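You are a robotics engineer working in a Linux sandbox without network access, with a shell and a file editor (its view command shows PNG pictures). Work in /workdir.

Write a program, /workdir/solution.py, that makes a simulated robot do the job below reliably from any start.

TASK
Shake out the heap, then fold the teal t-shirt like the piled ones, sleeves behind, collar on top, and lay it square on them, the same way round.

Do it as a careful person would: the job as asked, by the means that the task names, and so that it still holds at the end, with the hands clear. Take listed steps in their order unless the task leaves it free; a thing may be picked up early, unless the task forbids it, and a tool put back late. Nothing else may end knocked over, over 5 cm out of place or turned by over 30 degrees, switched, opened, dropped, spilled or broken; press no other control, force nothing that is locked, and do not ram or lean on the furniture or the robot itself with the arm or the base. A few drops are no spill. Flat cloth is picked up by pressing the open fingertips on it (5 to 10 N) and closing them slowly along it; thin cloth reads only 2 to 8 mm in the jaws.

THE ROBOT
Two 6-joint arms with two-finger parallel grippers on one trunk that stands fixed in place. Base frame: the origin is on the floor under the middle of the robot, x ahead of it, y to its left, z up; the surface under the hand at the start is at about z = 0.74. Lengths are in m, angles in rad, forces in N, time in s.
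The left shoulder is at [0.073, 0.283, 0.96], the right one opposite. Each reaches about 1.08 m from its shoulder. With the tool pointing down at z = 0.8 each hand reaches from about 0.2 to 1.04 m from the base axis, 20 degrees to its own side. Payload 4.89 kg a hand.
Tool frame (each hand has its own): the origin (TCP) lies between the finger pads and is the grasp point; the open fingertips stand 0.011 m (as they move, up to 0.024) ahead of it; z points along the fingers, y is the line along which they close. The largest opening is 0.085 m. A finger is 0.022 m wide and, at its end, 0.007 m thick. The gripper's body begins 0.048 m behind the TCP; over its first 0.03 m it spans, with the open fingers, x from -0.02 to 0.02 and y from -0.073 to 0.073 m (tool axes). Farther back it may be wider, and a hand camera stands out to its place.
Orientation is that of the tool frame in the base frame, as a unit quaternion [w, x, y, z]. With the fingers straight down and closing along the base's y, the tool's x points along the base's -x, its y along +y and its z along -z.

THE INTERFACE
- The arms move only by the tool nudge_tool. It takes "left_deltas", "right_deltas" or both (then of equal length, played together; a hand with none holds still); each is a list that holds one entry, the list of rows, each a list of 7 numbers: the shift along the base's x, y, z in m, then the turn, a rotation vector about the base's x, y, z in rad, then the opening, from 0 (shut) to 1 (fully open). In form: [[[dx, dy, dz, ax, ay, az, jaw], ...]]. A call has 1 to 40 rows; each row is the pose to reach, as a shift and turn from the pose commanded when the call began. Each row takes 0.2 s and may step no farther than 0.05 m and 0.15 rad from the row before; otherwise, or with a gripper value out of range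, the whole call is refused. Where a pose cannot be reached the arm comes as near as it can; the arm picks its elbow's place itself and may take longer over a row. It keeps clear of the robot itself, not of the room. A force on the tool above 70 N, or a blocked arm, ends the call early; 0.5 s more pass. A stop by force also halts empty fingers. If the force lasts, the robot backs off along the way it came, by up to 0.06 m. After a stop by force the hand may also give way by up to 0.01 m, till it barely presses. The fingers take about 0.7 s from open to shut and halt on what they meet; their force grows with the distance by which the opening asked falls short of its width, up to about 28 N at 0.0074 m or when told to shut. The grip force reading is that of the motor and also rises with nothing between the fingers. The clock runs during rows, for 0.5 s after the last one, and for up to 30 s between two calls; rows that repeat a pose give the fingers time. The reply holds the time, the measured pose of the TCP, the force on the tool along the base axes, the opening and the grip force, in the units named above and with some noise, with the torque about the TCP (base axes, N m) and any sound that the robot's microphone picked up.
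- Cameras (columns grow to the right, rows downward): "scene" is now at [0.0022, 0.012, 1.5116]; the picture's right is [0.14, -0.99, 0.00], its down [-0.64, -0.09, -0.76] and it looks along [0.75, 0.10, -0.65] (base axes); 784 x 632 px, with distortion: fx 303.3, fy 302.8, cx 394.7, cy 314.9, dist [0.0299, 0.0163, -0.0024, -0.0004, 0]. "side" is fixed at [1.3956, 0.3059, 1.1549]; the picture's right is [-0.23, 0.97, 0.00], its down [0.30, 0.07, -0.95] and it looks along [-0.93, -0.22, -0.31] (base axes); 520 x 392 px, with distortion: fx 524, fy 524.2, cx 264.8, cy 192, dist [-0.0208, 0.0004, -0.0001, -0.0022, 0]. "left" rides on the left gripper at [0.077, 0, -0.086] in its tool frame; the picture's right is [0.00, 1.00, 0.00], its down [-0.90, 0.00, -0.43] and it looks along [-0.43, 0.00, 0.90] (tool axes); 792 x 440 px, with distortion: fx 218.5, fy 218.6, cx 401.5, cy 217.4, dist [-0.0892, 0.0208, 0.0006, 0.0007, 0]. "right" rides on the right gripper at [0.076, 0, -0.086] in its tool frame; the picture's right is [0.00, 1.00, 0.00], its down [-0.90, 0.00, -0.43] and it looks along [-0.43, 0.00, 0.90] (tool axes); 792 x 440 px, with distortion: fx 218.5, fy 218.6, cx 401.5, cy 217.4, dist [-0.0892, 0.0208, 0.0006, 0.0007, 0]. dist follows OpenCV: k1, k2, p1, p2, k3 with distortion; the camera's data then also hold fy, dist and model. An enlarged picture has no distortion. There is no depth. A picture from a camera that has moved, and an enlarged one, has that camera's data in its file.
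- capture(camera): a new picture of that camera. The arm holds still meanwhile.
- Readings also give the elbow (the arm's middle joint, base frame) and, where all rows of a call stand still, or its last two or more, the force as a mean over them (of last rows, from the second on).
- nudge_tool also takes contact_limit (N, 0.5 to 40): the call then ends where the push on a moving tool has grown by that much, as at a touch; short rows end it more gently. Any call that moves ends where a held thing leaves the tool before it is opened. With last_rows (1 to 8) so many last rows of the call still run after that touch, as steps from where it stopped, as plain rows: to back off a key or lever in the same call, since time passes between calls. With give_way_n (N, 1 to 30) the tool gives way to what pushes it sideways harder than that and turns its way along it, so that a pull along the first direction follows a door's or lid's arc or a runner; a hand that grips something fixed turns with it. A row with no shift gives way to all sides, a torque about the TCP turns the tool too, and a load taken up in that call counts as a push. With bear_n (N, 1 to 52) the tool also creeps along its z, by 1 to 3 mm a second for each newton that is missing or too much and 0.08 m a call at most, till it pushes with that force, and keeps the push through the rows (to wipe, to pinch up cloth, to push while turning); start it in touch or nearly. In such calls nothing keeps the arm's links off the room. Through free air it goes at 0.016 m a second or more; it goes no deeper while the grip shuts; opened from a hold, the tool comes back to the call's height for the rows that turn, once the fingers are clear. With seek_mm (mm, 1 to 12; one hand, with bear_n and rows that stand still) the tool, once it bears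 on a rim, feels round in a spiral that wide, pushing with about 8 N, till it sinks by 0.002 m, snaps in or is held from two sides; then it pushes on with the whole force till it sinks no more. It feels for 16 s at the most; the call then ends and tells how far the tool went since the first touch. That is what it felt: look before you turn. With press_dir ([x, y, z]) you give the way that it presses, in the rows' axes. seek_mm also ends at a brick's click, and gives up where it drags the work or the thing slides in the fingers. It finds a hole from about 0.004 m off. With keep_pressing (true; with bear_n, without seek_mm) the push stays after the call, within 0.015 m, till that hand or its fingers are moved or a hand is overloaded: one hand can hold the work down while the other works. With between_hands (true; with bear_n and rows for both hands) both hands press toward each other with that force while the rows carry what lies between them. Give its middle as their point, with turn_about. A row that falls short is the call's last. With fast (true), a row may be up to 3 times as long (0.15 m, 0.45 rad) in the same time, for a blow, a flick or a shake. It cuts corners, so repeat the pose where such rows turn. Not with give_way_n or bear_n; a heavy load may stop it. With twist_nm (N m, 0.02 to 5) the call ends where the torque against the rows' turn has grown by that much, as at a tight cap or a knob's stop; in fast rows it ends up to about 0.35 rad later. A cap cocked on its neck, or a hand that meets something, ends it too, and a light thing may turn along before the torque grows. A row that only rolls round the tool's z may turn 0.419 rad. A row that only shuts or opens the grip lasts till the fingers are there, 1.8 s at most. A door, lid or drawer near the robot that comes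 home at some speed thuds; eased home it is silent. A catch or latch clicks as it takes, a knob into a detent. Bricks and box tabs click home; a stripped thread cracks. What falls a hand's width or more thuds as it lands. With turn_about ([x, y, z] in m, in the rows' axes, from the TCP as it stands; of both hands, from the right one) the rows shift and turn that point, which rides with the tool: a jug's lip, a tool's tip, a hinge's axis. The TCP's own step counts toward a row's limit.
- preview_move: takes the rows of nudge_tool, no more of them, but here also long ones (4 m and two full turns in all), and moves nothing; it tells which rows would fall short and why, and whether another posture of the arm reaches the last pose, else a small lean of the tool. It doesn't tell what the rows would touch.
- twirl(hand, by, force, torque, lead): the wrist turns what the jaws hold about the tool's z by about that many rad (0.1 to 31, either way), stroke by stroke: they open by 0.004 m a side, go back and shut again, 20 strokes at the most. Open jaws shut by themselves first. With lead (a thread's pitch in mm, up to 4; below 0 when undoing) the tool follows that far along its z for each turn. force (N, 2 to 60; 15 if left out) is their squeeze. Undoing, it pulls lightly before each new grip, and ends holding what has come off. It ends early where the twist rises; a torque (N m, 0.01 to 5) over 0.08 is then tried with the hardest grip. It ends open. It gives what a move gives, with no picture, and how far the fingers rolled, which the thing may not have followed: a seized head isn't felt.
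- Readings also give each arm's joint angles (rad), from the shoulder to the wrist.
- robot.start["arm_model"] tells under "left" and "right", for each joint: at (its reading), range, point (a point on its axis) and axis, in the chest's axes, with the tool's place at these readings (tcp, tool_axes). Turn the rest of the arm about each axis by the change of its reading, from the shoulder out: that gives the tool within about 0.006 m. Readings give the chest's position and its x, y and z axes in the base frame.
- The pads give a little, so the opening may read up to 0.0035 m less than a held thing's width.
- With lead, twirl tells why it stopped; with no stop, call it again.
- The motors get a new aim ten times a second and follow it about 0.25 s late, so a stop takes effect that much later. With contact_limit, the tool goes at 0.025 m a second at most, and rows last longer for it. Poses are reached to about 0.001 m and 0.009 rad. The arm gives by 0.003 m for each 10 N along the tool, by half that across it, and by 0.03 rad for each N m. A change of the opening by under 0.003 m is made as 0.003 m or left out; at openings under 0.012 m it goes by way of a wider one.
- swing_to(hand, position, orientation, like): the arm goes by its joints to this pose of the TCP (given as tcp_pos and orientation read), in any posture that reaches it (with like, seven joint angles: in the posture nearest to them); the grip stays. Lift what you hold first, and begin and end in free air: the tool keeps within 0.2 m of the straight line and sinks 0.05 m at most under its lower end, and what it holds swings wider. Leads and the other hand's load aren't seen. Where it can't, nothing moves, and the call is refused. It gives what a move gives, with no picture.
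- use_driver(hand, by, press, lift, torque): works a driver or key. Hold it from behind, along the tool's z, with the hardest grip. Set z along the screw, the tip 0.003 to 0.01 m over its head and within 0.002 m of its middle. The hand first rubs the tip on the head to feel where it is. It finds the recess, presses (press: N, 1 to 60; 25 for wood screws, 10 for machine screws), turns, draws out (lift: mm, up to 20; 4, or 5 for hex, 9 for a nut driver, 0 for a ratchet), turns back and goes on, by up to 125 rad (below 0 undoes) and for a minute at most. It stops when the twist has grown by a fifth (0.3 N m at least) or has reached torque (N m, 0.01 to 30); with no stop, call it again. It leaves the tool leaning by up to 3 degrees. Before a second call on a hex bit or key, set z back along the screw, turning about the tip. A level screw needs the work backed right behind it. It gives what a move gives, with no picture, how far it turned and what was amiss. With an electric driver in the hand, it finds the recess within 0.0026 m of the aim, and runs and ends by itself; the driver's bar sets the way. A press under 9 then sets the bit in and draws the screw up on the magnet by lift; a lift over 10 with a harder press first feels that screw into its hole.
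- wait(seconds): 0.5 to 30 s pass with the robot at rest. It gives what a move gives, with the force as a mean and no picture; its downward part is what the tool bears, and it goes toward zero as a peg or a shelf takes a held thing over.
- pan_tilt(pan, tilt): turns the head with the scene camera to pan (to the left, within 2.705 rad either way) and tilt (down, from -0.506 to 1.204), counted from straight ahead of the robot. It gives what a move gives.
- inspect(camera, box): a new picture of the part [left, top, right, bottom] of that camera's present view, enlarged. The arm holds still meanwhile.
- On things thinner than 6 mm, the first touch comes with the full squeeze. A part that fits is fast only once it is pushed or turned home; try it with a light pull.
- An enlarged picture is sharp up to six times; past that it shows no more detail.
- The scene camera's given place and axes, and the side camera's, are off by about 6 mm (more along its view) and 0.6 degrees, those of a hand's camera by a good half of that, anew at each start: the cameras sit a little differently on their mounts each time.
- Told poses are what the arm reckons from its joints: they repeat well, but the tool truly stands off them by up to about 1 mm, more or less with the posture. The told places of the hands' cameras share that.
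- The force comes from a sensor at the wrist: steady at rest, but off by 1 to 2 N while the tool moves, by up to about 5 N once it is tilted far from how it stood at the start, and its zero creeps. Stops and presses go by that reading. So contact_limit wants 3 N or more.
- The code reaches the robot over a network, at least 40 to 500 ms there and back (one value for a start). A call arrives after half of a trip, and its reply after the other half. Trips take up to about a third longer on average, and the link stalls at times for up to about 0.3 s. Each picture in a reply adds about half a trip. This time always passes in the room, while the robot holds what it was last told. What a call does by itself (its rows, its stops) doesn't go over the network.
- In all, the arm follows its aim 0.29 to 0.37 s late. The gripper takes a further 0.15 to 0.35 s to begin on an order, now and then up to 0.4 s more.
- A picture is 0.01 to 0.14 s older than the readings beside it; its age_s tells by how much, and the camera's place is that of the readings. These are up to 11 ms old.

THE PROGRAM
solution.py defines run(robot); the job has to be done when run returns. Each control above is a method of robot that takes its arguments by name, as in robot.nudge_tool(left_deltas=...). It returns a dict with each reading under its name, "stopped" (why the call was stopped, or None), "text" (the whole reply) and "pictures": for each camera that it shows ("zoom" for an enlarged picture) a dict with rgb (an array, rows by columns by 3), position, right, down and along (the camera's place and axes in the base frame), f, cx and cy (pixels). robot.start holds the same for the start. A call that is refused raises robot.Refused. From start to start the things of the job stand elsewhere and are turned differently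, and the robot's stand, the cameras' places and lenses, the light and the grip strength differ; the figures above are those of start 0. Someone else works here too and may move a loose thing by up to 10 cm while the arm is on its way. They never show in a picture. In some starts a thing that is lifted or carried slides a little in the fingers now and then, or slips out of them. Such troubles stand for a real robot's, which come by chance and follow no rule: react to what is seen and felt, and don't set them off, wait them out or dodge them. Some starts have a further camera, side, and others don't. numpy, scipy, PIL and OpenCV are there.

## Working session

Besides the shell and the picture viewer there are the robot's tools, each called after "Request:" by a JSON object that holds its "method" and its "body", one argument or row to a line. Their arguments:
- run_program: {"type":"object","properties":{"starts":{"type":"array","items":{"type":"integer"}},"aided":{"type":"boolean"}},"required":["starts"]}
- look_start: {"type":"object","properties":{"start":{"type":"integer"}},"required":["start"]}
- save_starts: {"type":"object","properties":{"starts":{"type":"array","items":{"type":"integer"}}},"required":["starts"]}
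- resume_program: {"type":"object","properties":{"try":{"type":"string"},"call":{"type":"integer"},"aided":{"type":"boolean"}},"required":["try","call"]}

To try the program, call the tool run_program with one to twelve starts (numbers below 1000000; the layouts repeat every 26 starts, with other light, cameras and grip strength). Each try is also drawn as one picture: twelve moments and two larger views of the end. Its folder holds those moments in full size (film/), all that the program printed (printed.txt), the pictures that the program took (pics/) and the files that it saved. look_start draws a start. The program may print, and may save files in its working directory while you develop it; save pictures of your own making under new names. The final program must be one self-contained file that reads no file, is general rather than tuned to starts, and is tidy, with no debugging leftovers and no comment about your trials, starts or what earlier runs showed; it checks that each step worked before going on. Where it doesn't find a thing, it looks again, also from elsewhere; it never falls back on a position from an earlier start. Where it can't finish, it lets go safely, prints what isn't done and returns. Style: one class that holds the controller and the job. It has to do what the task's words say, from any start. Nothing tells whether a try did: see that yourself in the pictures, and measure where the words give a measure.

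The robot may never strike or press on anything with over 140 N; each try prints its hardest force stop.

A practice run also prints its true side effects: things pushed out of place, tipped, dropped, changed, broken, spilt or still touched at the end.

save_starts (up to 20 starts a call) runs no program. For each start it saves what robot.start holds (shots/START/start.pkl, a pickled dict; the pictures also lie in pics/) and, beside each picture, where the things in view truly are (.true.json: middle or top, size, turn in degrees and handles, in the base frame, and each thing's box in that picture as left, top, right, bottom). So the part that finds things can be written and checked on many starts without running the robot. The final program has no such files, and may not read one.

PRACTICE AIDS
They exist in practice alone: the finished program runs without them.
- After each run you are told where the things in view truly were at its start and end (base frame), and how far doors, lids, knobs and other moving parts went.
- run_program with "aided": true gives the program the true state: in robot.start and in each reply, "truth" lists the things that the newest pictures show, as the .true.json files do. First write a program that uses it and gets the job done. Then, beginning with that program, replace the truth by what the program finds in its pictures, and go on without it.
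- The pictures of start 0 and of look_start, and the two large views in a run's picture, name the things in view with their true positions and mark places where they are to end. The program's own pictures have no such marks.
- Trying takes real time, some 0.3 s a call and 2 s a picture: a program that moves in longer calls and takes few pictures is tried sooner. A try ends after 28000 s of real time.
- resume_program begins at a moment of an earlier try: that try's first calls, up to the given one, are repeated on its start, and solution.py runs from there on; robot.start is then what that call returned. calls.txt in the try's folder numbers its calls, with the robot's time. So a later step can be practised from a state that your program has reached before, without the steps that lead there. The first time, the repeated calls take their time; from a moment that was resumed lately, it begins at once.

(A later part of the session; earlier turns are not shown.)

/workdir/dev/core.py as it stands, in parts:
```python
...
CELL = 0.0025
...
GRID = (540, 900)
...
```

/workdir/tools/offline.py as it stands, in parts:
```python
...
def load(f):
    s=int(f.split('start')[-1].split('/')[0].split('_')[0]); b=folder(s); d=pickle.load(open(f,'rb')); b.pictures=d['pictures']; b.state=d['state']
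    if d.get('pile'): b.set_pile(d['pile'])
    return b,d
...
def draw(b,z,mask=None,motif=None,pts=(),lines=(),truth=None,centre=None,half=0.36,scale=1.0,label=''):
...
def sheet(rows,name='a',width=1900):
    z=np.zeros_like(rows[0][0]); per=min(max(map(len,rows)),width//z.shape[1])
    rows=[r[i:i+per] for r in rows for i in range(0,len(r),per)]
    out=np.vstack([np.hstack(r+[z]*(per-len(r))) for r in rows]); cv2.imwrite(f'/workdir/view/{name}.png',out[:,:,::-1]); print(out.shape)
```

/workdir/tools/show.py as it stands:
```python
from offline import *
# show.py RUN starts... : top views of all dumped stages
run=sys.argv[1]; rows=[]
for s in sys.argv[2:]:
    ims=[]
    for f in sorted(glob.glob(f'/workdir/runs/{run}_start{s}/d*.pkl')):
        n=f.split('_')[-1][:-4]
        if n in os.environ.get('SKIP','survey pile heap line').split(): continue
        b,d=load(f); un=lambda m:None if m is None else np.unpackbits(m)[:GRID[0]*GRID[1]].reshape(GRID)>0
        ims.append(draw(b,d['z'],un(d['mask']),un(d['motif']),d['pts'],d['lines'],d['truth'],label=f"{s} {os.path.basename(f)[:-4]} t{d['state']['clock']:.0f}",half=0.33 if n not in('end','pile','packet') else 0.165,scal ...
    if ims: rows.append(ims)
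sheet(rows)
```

```bash
cd /workdir/runs; for s in 1002 1143 833; do echo == $s; grep -A22 "^TAKEOFF" 014_start$s/log.txt | grep -v "truth" | cut -c1-250 | head -24; done
```

```text
== 1002
TAKEOFF True
CARRY -off from 0 to -40 end [0.85 0.03] swing False {'left': array([-0.066, -0.04 ]), 'right': array([ 0.066, -0.04 ])}
  [82] nudge n=7  cpu 0.4 real 68 t=177.0 l [0.668, -0.202, 0.821] w0.0343 F[0, 1, 1] | r [0.667, -0.341, 0.819] w0.0343 F[0, 0, 1]
  [83] nudge n=8 {'bear_n': 7.0} cpu 0.0 real 194 t=180.3 l [0.668, -0.204, 0.814] w0.0 F[0, 0, 1] | r [0.668, -0.34, 0.814] w0.0041 F[0, 0, 4]
MISSED {'left': array([ 0.668, -0.202,  0.817, -1.571,  0.   , -0.35 ,  0.4  ]), 'right': array([ 0.668, -0.342,  0.817, -1.571, -0.   ,  0.35 ,  0.4  ])}
 ('trouble', RuntimeError('the left hand holds no cloth'))
  [84] nudge n=7  cpu 0.0 real 116 t=182.5 l [0.668, -0.204, 0.94] w0.06 F[0, 0, 0] | r [0.668, -0.34, 0.814] w0.0041 F[1, 1, 4]
  [85] nudge n=7  cpu 0.0 real 81 t=184.9 l [0.67, -0.202, 0.951] w0.06 F[-3, 12, 17] | r [0.665, -0.343, 0.932] w0.06 F[2, -12, -16]
  [86] swing n=0  cpu 0.0 real 4 t=187.4 l [0.56, 0.42, 1.09] w0.06 F[0, 0, 0] | r [0.667, -0.339, 0.938] w0.06 F[0, 1, 1]
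  [87] swing n=0  cpu 0.0 real 3 t=189.9 l [0.56, 0.419, 1.09] w0.06 F[-1, -1, 0] | r [0.559, -0.42, 1.09] w0.06 F[0, 1, 0]
  [88] nudge n=5  cpu 0.0 real 4 t=192.6 l [0.629, -0.117, 1.14] w0.0852 F[0, 0, 0] | r [0.518, -0.403, 1.141] w0.0852 F[0, 0, 0]
  [92] nudge n=3  cpu 0.3 real 4 t=195.6 l [0.65, 0.15, 1.14] w0.0852 F[-1, 0, 0] | r [0.649, -0.153, 1.14] w0.0852 F[0, 1, 0]
  [96] nudge n=4  cpu 0.3 real 3 t=198.0 l [0.45, 0.49, 1.14] w0.0852 F[-1, 0, 1] | r [0.581, 0.199, 1.14] w0.0852 F[1, 1, 0]
  [100] nudge n=6  cpu 0.2 real 5 t=202.2 l [0.584, -0.198, 1.14] w0.0852 F[-1, 0, 0] | r [0.454, -0.49, 1.139] w0.0852 F[0, 0, 1]
  [104] nudge n=7  cpu 0.3 real 18 t=205.1 l [0.599, 0.31, 1.139] w0.0852 F[0, 0, 0] | r [0.661, -0.344, 0.821] w0.0304 F[0, 1, 1]
  [105] nudge n=8 {'bear_n': 7.0} cpu 0.0 real 256 t=210.9 l [0.599, 0.31, 1.14] w0.0852 F[0, 0, 0] | r [0.661, -0.344, 0.81] w0.0027 F[-1, -1, 8]
UNFOLD right 0.42
  [106] nudge n=24  cpu 0.1 real 224 t=217.4 l [0.592, 0.555, 1.14] w0.0852 F[0, 0, 0] | r [0.82, -0.164, 0.777] w0.0027 F[0, 1, 1]
  [107] nudge n=4  cpu 0.0 real 33 t=219.1 l [0.711, 0.134, 1.139] w0.0852 F[0, 0, 0] | r [0.819, -0.166, 0.777] w0.0027 F[0, 0, 1]
  [110] nudge n=6  cpu 0.1 real 32 t=221.5 l [0.711, 0.135, 1.139] w0.0852 F[0, 0, 0] | r [0.819, -0.165, 0.906] w0.0772 F[0, 1, 0]
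  [111] nudge n=6  cpu 0.0 real 14 t=223.4 l [0.711, 0.201, 0.768] w0.0299 F[-1, 0, 1] | r [0.599, -0.311, 1.14] w0.0828 F[0, 1, 1]
  [112] nudge n=8 {'bear_n': 7.0} cpu 0.0 real 61 t=225.8 l [0.712, 0.201, 0.767] w0.0041 F[1, 0, 6] | r [0.599, -0.311, 1.14] w0.0828 F[0, 1, 1]
== 1143
TAKEOFF True
CARRY -off from 0 to -50 end [0.88 0.06] swing False {'left': array([-0.066, -0.04 ]), 'right': array([ 0.066, -0.04 ])}
  [66] nudge n=6  cpu 0.5 real 24 t=137.8 l [0.634, -0.329, 0.821] w0.034 F[0, 0, 1] | r [0.633, -0.47, 0.82] w0.034 F[0, -1, 0]
  [67] nudge n=8 {'bear_n': 7.0} cpu 0.0 real 78 t=141.0 l [0.635, -0.332, 0.813] w0.0 F[0, 0, 5] | r [0.633, -0.466, 0.814] w0.0053 F[-2, -2, 6]
MISSED {'left': array([ 0.633, -0.329,  0.817, -1.571,  0.   , -0.35 ,  0.4  ]), 'right': array([ 0.633, -0.47 ,  0.817, -1.571, -0.   ,  0.35 ,  0.4  ])}
 ('trouble', RuntimeError('the left hand holds no cloth'))
  [68] nudge n=7  cpu 0.0 real 87 t=143.4 l [0.634, -0.332, 0.937] w0.0591 F[1, 0, 0] | r [0.633, -0.466, 0.814] w0.0053 F[-2, -2, 6]
  [69] nudge n=7  cpu 0.0 real 62 t=145.8 l [0.634, -0.332, 0.937] w0.0591 F[1, 0, 0] | r [0.633, -0.466, 0.938] w0.0596 F[0, -1, -1]
  [70] swing n=0  cpu 0.0 real 4 t=148.5 l [0.56, 0.42, 1.09] w0.0591 F[0, 0, 0] | r [0.632, -0.466, 0.937] w0.0596 F[0, 0, 0]
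  [71] swing n=0  cpu 0.0 real 5 t=151.1 l [0.56, 0.42, 1.09] w0.0591 F[0, 0, 0] | r [0.56, -0.42, 1.09] w0.0596 F[0, -1, 0]
  [72] nudge n=6  cpu 0.0 real 4 t=154.2 l [0.586, -0.212, 1.141] w0.0851 F[0, 0, 0] | r [0.461, -0.517, 1.14] w0.0851 F[0, -1, -1]
  [76] nudge n=4  cpu 0.3 real 3 t=158.0 l [0.65, 0.151, 1.14] w0.0851 F[1, 0, -1] | r [0.65, -0.148, 1.139] w0.0851 F[0, 0, 0]
  [80] nudge n=5  cpu 0.3 real 3 t=162.2 l [0.55, -0.288, 1.14] w0.0851 F[0, 0, 0] | r [0.432, -0.633, 1.14] w0.0851 F[0, 0, 0]
  [84] nudge n=8  cpu 0.1 real 5 t=167.7 l [0.453, 0.491, 1.141] w0.0851 F[0, 0, 0] | r [0.583, 0.196, 1.141] w0.0851 F[0, 0, -1]
  [88] nudge n=6  cpu 0.3 real 4 t=172.8 l [0.583, -0.197, 1.14] w0.0851 F[0, 0, 0] | r [0.452, -0.491, 1.141] w0.0851 F[0, -1, 0]
  [92] nudge n=7  cpu 0.3 real 32 t=178.1 l [0.598, 0.31, 1.139] w0.0851 F[0, -1, 0] | r [0.631, -0.47, 0.819] w0.0297 F[0, 0, 0]
  [93] nudge n=8 {'bear_n': 7.0} cpu 0.0 real 120 t=182.9 l [0.598, 0.31, 1.139] w0.0851 F[0, 0, 0] | r [0.631, -0.471, 0.812] w0.0028 F[1, -3, 7]
UNFOLD right 0.42
  [94] nudge n=25  cpu 0.2 real 130 t=189.2 l [0.593, 0.556, 1.14] w0.0851 F[0, -1, 0] | r [0.639, -0.18, 0.777] w0.0028 F[1, 0, 0]
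  [95] nudge n=4  cpu 0.0 real 51 t=191.0 l [0.639, 0.14, 1.14] w0.0851 F[0, 0, 0] | r [0.639, -0.179, 0.777] w0.0028 F[0, 0, 0]
  [98] nudge n=6  cpu 0.1 real 54 t=194.5 l [0.64, 0.14, 1.14] w0.0851 F[0, -1, -1] | r [0.639, -0.18, 0.905] w0.0768 F[1, -1, -1]
  [99] nudge n=6  cpu 0.0 real 17 t=196.7 l [0.684, 0.194, 0.768] w0.0299 F[0, 0, 5] | r [0.598, -0.31, 1.14] w0.0828 F[0, 0, 0]
== 833
TAKEOFF True
CARRY -off from -45 to 50 end [ 0.92 -0.09] swing False {'left': array([-0.066, -0.04 ]), 'right': array([ 0.066, -0.04 ])}
  [67] nudge n=8  cpu 0.3 real 10 t=117.5 l [0.601, -0.106, 0.821] w0.0339 F[0, 1, 1] | r [0.502, -0.206, 0.82] w0.0343 F[-1, 0, 1]
  [68] nudge n=8 {'bear_n': 7.0} cpu 0.0 real 267 t=127.4 l [0.599, -0.109, 0.816] w0.007 F[-2, 1, 7] | r [0.505, -0.203, 0.812] w0.002 F[-2, 2, 8]
  [69] nudge n=36  cpu 0.0 real 206 t=136.4 l [0.87, -0.042, 0.774] w0.0027 F[1, -2, 5] | r [0.981, -0.138, 0.772] w0.002 F[-3, 0, 1]
  [70] nudge n=6  cpu 0.0 real 26 t=138.4 l [0.855, -0.032, 0.903] w0.0335 F[1, -1, 1] | r [0.973, -0.154, 0.905] w0.0339 F[-2, 0, 0]
RESULT False
  [71] nudge n=8  cpu 0.0 real 4 t=141.8 l [0.757, -0.044, 1.14] w0.085 F[1, 0, 0] | r [0.753, -0.387, 1.141] w0.0846 F[0, 0, 0]
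strip-off {'mark': [0.855, -0.178], 'axes': [[0.614, 0.79], [-0.79, 0.614]], 'collar': 0.153, 'hem': -0.303, 'edges': {1: [0.078, 0.144], -1: [-0.047, -0.122]}, 'widths': [0.281, 0.231], 'ragged': {1: 0.027, -1: 0.027}, 'offset': -0.011, 'near': [0.1
SPREAD -undo
CARRY -undo from -40 to 0 end [0.72 0.  ] swing False {'left': array([-0.108, -0.067]), 'right': array([-0.122, -0.438])}
  [75] nudge n=8  cpu 0.7 real 12 t=145.2 l [0.83, -0.034, 0.769] w0.0378 F[0, 0, 1] | r [0.591, -0.317, 0.768] w0.0386 F[0, 0, 1]
  [76] nudge n=9 {'bear_n': 7.0} cpu 0.0 real 51 t=148.5 l [0.831, -0.035, 0.768] w0.0039 F[1, 0, 8] | r [0.592, -0.317, 0.768] w0.0055 F[2, -1, 7]
  [77] nudge n=32  cpu 0.0 real 190 t=155.7 l [0.714, 0.189, 0.772] w0.0035 F[1, 0, 2] | r [0.715, -0.188, 0.773] w0.0031 F[1, 0, 2]
  [78] nudge n=6  cpu 0.0 real 48 t=157.7 l [0.714, 0.188, 0.902] w0.0335 F[0, 0, 0] | r [0.714, -0.188, 0.901] w0.0343 F[0, 0, 0]
  [79] nudge n=5  cpu 0.0 real 3 t=159.4 l [0.838, 0.174, 1.14] w0.085 F[1, 0, 0] | r [0.838, -0.174, 1.141] w0.085 F[0, 0, 0]
fit-undo {'origin': [0.804, 0.241], 'axes': [[1.0, -0.022], [0.022, 1.0]], 'explained': 0.667, 'outside': 0.0, 'open': 0.718, 'body': 0.748, 'front': 1.0, 'print_aside': nan, 'clean': {'s1': 1.0, 'h1': 1.0}}
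GRIPS {'s1': (0.0, 0.18), 'h1': (0.0, 0.16)}
SPREAD -spA
CARRY -spA from -5 to 0 end [1.   0.03] swing False {'left': array([ 0.18 , -0.066]), 'right': array([ 0.156, -0.434])}
  [83] nudge n=6  cpu 0.8 real 17 t=162.7 l [0.981, 0.182, 0.768] w0.03 F[0, 0, 1] | r [0.949, -0.197, 0.768] w0.0296 F[0, 0, 2]
```

```bash
cd /workdir/runs; grep -A12 "self.move(\*legs)" 014_start1115/log.txt | cut -c1-200 | tail -8; grep -E "^  \[(89|9[0-9]|10[0-9])\]" 014_start1115/log.txt | cut -c1-200; ls 014_start1115 014_start1115/film; cd ../tools; python3 show.py 014 1115 945
```

```text
    try: r=super().call(name,**k)
           ~~~~~~~~~~~~^^^^^^^^^^
  File "/workdir/dev/core.py", line 218, in call
    reply = getattr(self.robot, name)(**arguments)
    return self._answer()
           ~~~~~~~~~~~~^^
  [89] nudge n=7  cpu 0.4 real 185 t=236.9 l [0.488, -0.163, 1.025] w0.0599 F[0, 0, 0] | r [0.358, -0.164, 0.855] w0.0051 F[0, 0, 0]
  [90] nudge n=7  cpu 0.0 real 82 t=239.6 l [0.488, -0.163, 1.025] w0.0599 F[0, 0, 0] | r [0.358, -0.164, 0.94] w0.0591 F[1, 1, 0]
  [91] swing n=0  cpu 0.0 real 6 t=243.8 l [0.56, 0.42, 1.09] w0.0599 F[0, 0, 0] | r [0.358, -0.164, 0.94] w0.0591 F[1, 1, 0]
  [92] swing n=0  cpu 0.0 real 3 t=245.8 l [0.56, 0.42, 1.09] w0.0599 F[0, 0, 0] | r [0.56, -0.42, 1.09] w0.0591 F[0, 1, 0]
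  [93] nudge n=5  cpu 0.0 real 5 t=248.9 l [0.66, -0.155, 1.14] w0.0853 F[0, 0, -1] | r [0.589, -0.489, 1.14] w0.0853 F[0, 0, 0]
  [97] nudge n=2  cpu 0.2 real 3 t=252.5 l [0.485, -0.223, 1.14] w0.0853 F[0, 0, 0] | r [0.413, -0.486, 1.14] w0.0853 F[1, 1, 0]
  [101] nudge n=7  cpu 0.3 real 36 t=257.9 l [0.599, 0.311, 1.14] w0.0853 F[0, 0, 0] | r [0.4, -0.376, 0.766] w0.0297 F[0, 0, 1]
  [102] nudge n=8 {'bear_n': 7.0} cpu 0.0 real 60 t=260.6 l [0.599, 0.311, 1.14] w0.0853 F[0, 0, 0] | r [0.401, -0.377, 0.766] w0.0019 F[-1, 0, 12]
  [103] nudge n=24  cpu 0.1 real 211 t=267.7 l [0.599, 0.31, 1.14] w0.0853 F[0, 0, 0] | r [0.34, -0.555, 0.778] w0.0016 F[1, 1, 0]
  [104] nudge n=5  cpu 0.0 real 48 t=270.1 l [0.616, -0.192, 1.14] w0.0853 F[0, 0, 0] | r [0.34, -0.555, 0.778] w0.0016 F[1, 1, -1]
  [107] nudge n=5  cpu 0.2 real 57 t=273.5 l [0.7, -0.257, 0.771] w0.03 F[-1, 1, 6] | r [0.34, -0.555, 0.778] w0.0016 F[1, 1, 0]
  [108] nudge n=8 {'bear_n': 7.0} cpu 0.0 real 73 t=276.2 l [0.701, -0.257, 0.771] w0.0032 F[0, 0, 7] | r [0.34, -0.555, 0.778] w0.0016 F[1, 1, 0]
  [109] nudge n=25  cpu 0.1 real 222 t=283.3 l [0.921, -0.079, 0.772] w0.0019 F[-1, 0, 0] | r [0.838, -0.551, 0.775] w0.0016 F[0, 1, 0]
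014_start1115:
calls.txt
d01_pile.pkl
d02_heap.pkl
d03_line.pkl
d04_line.pkl
d05_fit-dg.pkl
d06_fit-sh18A.pkl
d07_line.pkl
d08_line.pkl
d09_fit-dg.pkl
d10_fit-sp.pkl
d11_strip-side.pkl
d12_pile.pkl
d13_fit-stack.pkl
d14_line.pkl
d15_fit-dg.pkl
film
film.png
log.txt
pics
printed.txt
solution.py
table.npz

014_start1115/film:
00_0s.png
01_13s.png
02_33s.png
03_63s.png
04_85s.png
05_106s.png
06_136s.png
07_174s.png
08_210s.png
09_250s.png
10_286s.png
11_322s.png
(696, 1856, 3)
```

View /workdir/view/a.png

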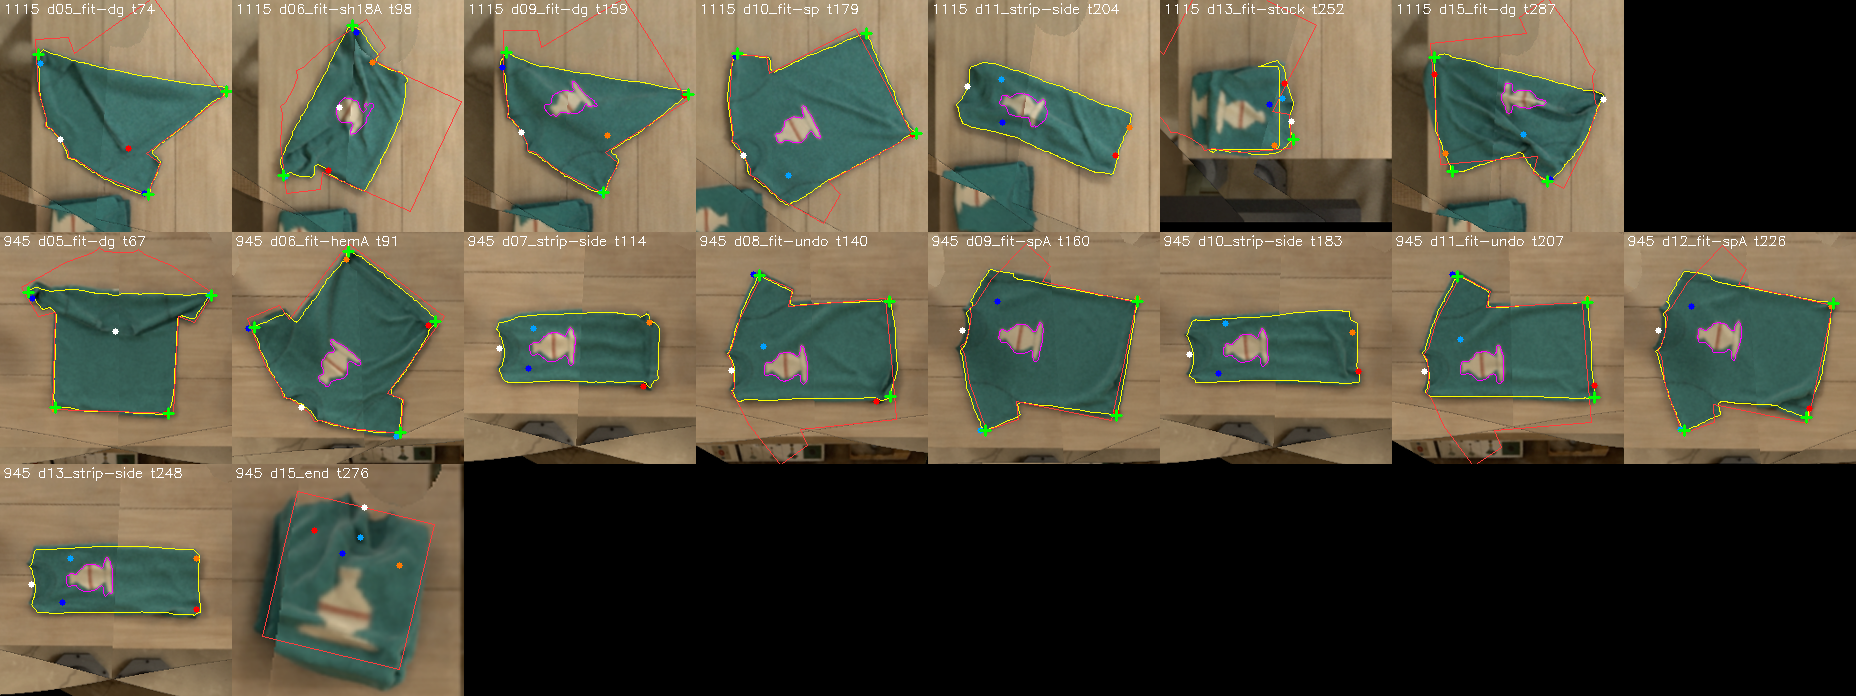

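```bash
cd /workdir/tools; SKIP="survey pile heap line end" python3 show.py 014 806 916 973 1031 1143; grep -h "^strip-side" /workdir/runs/014_*/log.txt | sed -E "s/.*'collar'/'collar'/; s/'edges.*'widths/'widths/" | cut -c1-220
```

```text
(1624, 1856, 3)
'collar': 0.171, 'hem': -0.301, 'widths': [0.19, 0.199], 'ragged': {1: 0.003, -1: 0.006}, 'offset': 0.004, 'near': [0.09, 0.093, 0.098], 'far': [0.1, 0.1, 0.101]}
'collar': 0.172, 'hem': -0.303, 'widths': [0.181, 0.203], 'ragged': {1: 0.005, -1: 0.009}, 'offset': 0.001, 'near': [0.09, 0.093, 0.099], 'far': [0.091, 0.095, 0.104]}
'collar': 0.166, 'hem': -0.314, 'widths': [0.184, 0.214], 'ragged': {1: 0.003, -1: 0.004}, 'offset': -0.004, 'near': [0.097, 0.1, 0.109], 'far': [0.087, 0.093, 0.105]}
'collar': 0.172, 'hem': -0.306, 'widths': [0.19, 0.203], 'ragged': {1: 0.004, -1: 0.007}, 'offset': -0.0, 'near': [0.095, 0.097, 0.101], 'far': [0.094, 0.097, 0.102]}
'collar': 0.176, 'hem': -0.311, 'widths': [0.193, 0.204], 'ragged': {1: 0.005, -1: 0.005}, 'offset': 0.0, 'near': [0.096, 0.098, 0.105], 'far': [0.097, 0.098, 0.099]}
'collar': 0.186, 'hem': -0.295, 'widths': [0.184, 0.188], 'ragged': {1: 0.011, -1: 0.005}, 'offset': -0.003, 'near': [0.094, 0.095, 0.098], 'far': [0.09, 0.09, 0.089]}
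'collar': 0.177, 'hem': -0.31, 'widths': [0.193, 0.214], 'ragged': {1: 0.011, -1: 0.007}, 'offset': -0.001, 'near': [0.093, 0.099, 0.109], 'far': [0.099, 0.101, 0.104]}
'collar': 0.17, 'hem': -0.305, 'widths': [0.212, 0.211], 'ragged': {1: 0.005, -1: 0.006}, 'offset': 0.012, 'near': [0.093, 0.094, 0.095], 'far': [0.119, 0.118, 0.116]}
'collar': 0.172, 'hem': -0.306, 'widths': [0.18, 0.2], 'ragged': {1: 0.016, -1: 0.007}, 'offset': -0.005, 'near': [0.097, 0.098, 0.102], 'far': [0.083, 0.088, 0.099]}
'collar': 0.183, 'hem': -0.297, 'widths': [0.206, 0.188], 'ragged': {1: 0.005, -1: 0.005}, 'offset': 0.001, 'near': [0.102, 0.099, 0.093], 'far': [0.105, 0.101, 0.096]}
'collar': 0.172, 'hem': -0.306, 'widths': [0.187, 0.203], 'ragged': {1: 0.012, -1: 0.004}, 'offset': 0.001, 'near': [0.094, 0.097, 0.105], 'far': [0.093, 0.095, 0.098]}
'collar': 0.169, 'hem': -0.31, 'widths': [0.19, 0.205], 'ragged': {1: 0.004, -1: 0.004}, 'offset': -0.0, 'near': [0.095, 0.098, 0.104], 'far': [0.095, 0.097, 0.101]}
'collar': 0.162, 'hem': -0.312, 'widths': [0.181, 0.216], 'ragged': {1: 0.004, -1: 0.005}, 'offset': 0.0, 'near': [0.089, 0.095, 0.11], 'far': [0.092, 0.096, 0.106]}
'collar': 0.168, 'hem': -0.322, 'widths': [0.19, 0.209], 'ragged': {1: 0.006, -1: 0.003}, 'offset': 0.004, 'near': [0.089, 0.094, 0.105], 'far': [0.101, 0.102, 0.104]}
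'collar': 0.165, 'hem': -0.305, 'widths': [0.187, 0.203], 'ragged': {1: 0.004, -1: 0.007}, 'offset': 0.007, 'near': [0.086, 0.089, 0.096], 'far': [0.1, 0.103, 0.108]}
'collar': 0.17, 'hem': -0.31, 'widths': [0.182, 0.214], 'ragged': {1: 0.003, -1: 0.008}, 'offset': 0.01, 'near': [0.1, 0.106, 0.119], 'far': [0.082, 0.086, 0.095]}
'collar': 0.164, 'hem': -0.312, 'widths': [0.19, 0.208], 'ragged': {1: 0.003, -1: 0.004}, 'offset': -0.008, 'near': [0.104, 0.105, 0.109], 'far': [0.086, 0.09, 0.099]}
'collar': 0.167, 'hem': -0.319, 'widths': [0.189, 0.225], 'ragged': {1: 0.009, -1: 0.005}, 'offset': 0.019, 'near': [0.112, 0.119, 0.135], 'far': [0.077, 0.081, 0.09]}
'collar': 0.167, 'hem': -0.311, 'widths': [0.189, 0.223], 'ragged': {1: 0.006, -1: 0.004}, 'offset': 0.002, 'near': [0.097, 0.102, 0.113], 'far': [0.092, 0.097, 0.109]}
'collar': 0.166, 'hem': -0.294, 'widths': [0.189, 0.196], 'ragged': {1: 0.013, -1: 0.016}, 'offset': -0.004, 'near': [0.098, 0.099, 0.102], 'far': [0.091, 0.092, 0.095]}
'collar': 0.172, 'hem': -0.309, 'widths': [0.17, 0.206], 'ragged': {1: 0.004, -1: 0.006}, 'offset': -0.002, 'near': [0.088, 0.092, 0.102], 'far': [0.082, 0.089, 0.104]}
'collar': 0.176, 'hem': -0.302, 'widths': [0.184, 0.184], 'ragged': {1: 0.005, -1: 0.005}, 'offset': -0.006, 'near': [0.098, 0.098, 0.097], 'far': [0.085, 0.086, 0.088]}
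'collar': 0.174, 'hem': -0.301, 'widths': [0.195, 0.19], 'ragged': {1: 0.004, -1: 0.004}, 'offset': -0.001, 'near': [0.097, 0.097, 0.098], 'far': [0.098, 0.096, 0.092]}
```

View /workdir/view/a.png

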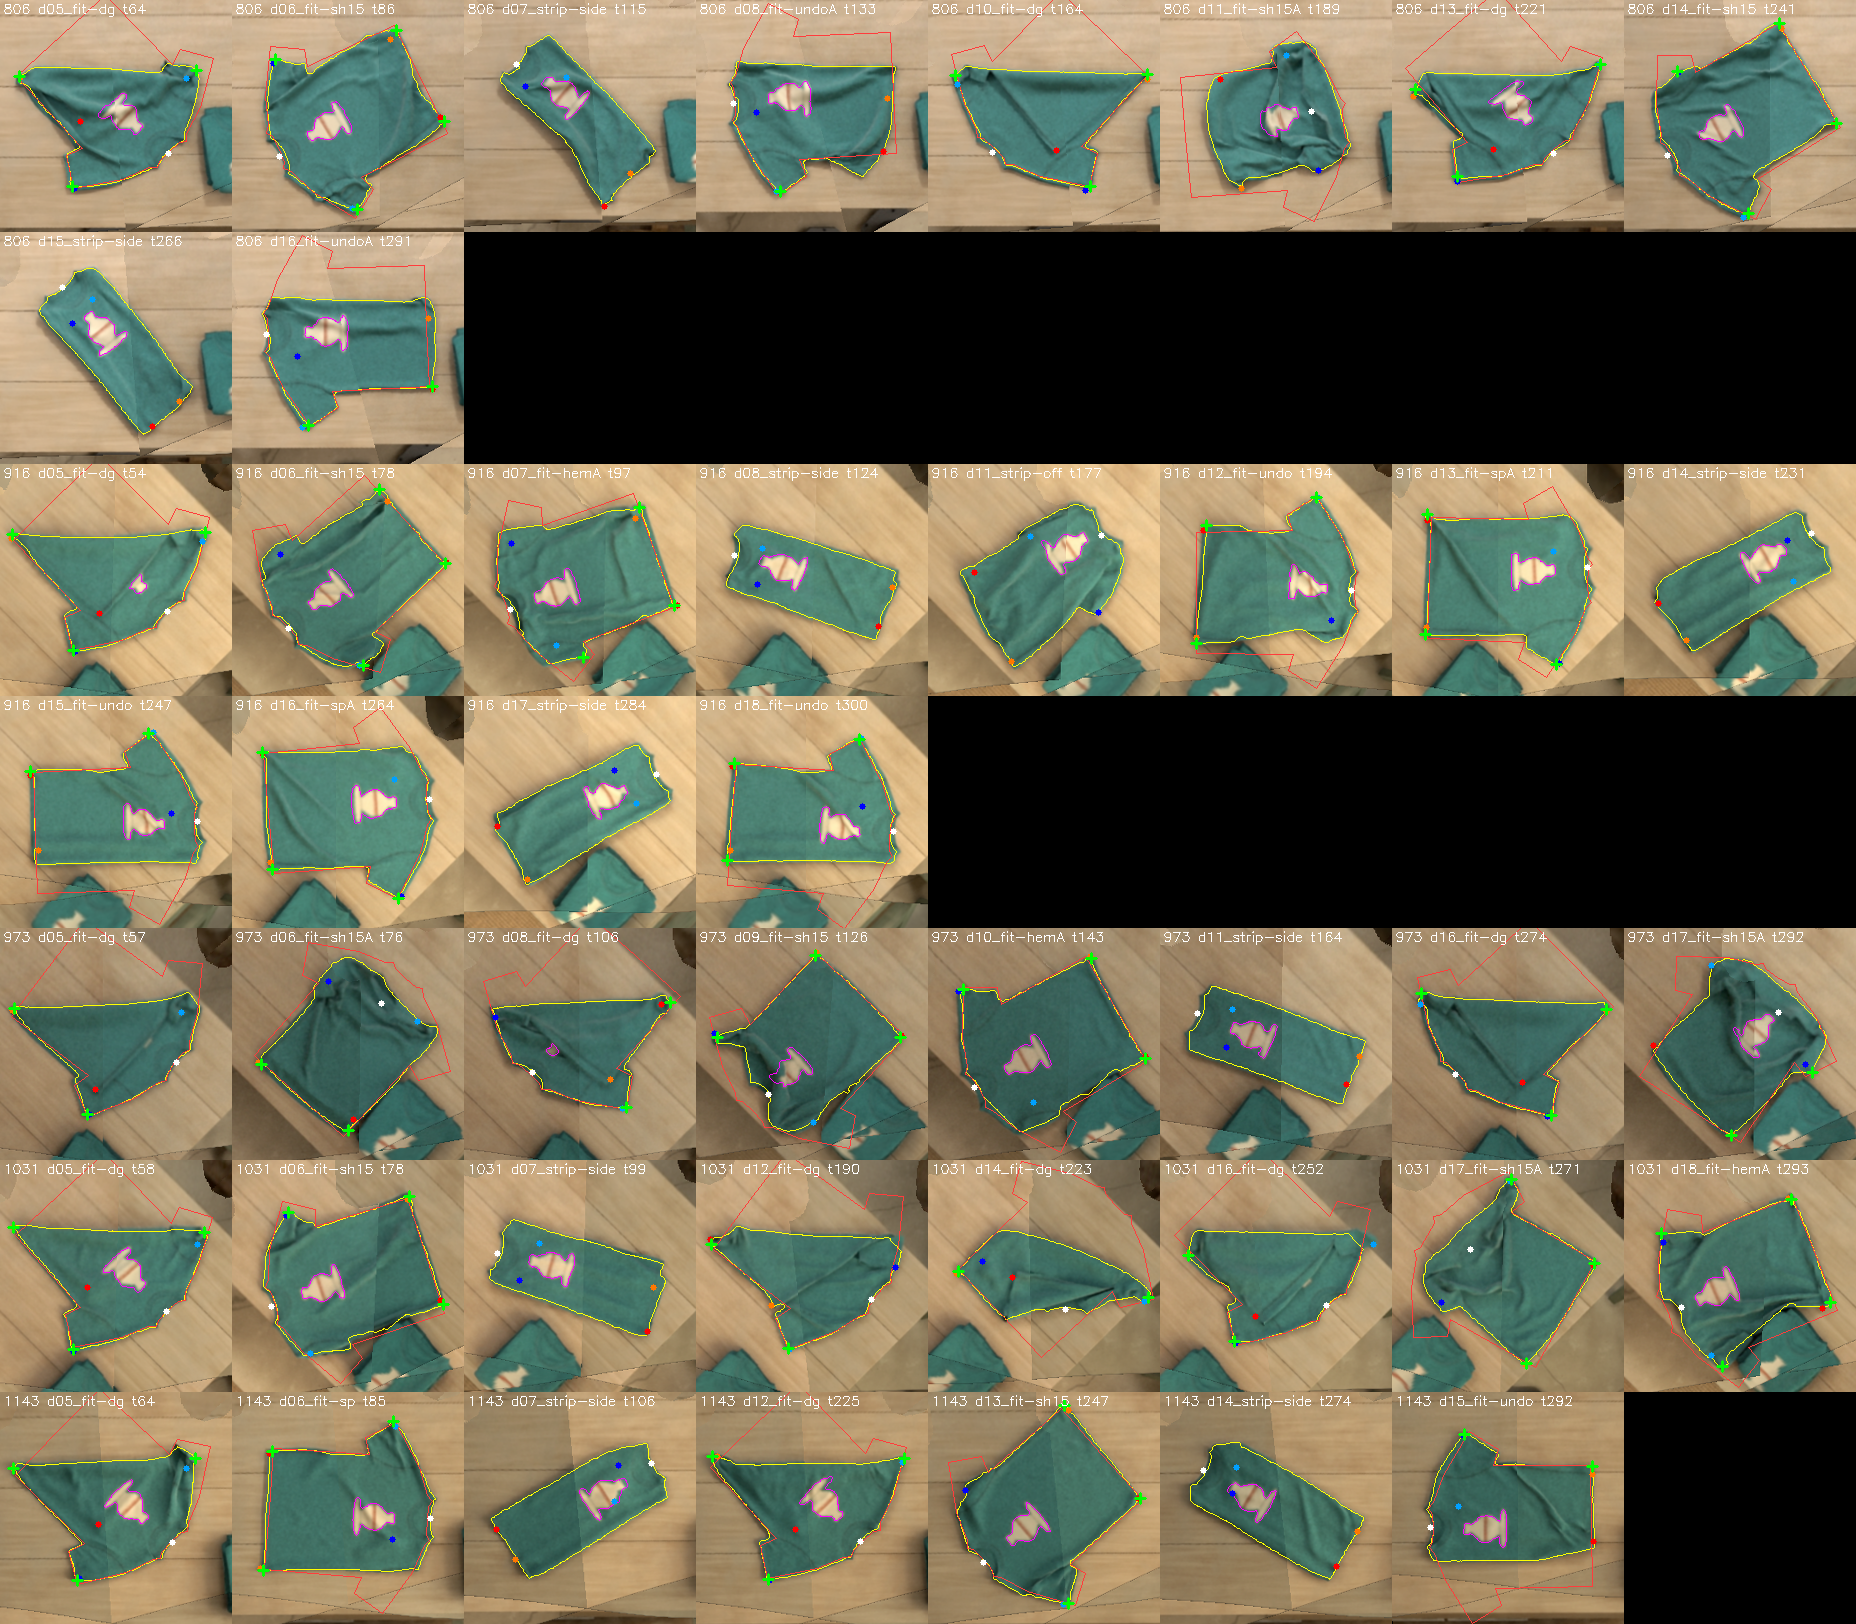

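```bash
cd /workdir/tools; cat > t_next.py <<'EOF'
from offline import *
import re
# t_next.py RUN... : diagonals without a whole print, and the state after the next hold
ims=[]
for run in sys.argv[1:]:
  for dd in sorted(glob.glob(f'/workdir/runs/{run}_start*')):
    fs=sorted(glob.glob(dd+'/d*.pkl'))
    for a,c in zip(fs,fs[1:]):
        if 'fit-dg' in a and '_fit' in c:
            b,d=load(a); un=lambda m:None if m is None else np.unpackbits(m)[:GRID[0]*GRID[1]].reshape(GRID)>0
            if (un(d['motif']).sum()*CELL**2>0.002)!=bool(os.environ.get('FRONT')): continue
            for f in (a,c):
                b,d=load(f)
                ims.append(draw(b,d['z'],un(d['mask']),un(d['motif']),d['pts'],d['lines'],d['truth'],label=f"{run} {dd.split('start')[1]} {os.path.basename(f)[1:-4]}",half=0.33,scale=0.88))
sheet([ims])
EOF
python3 t_next.py 008 012 013 014
```

```text
(2088, 1856, 3)
```

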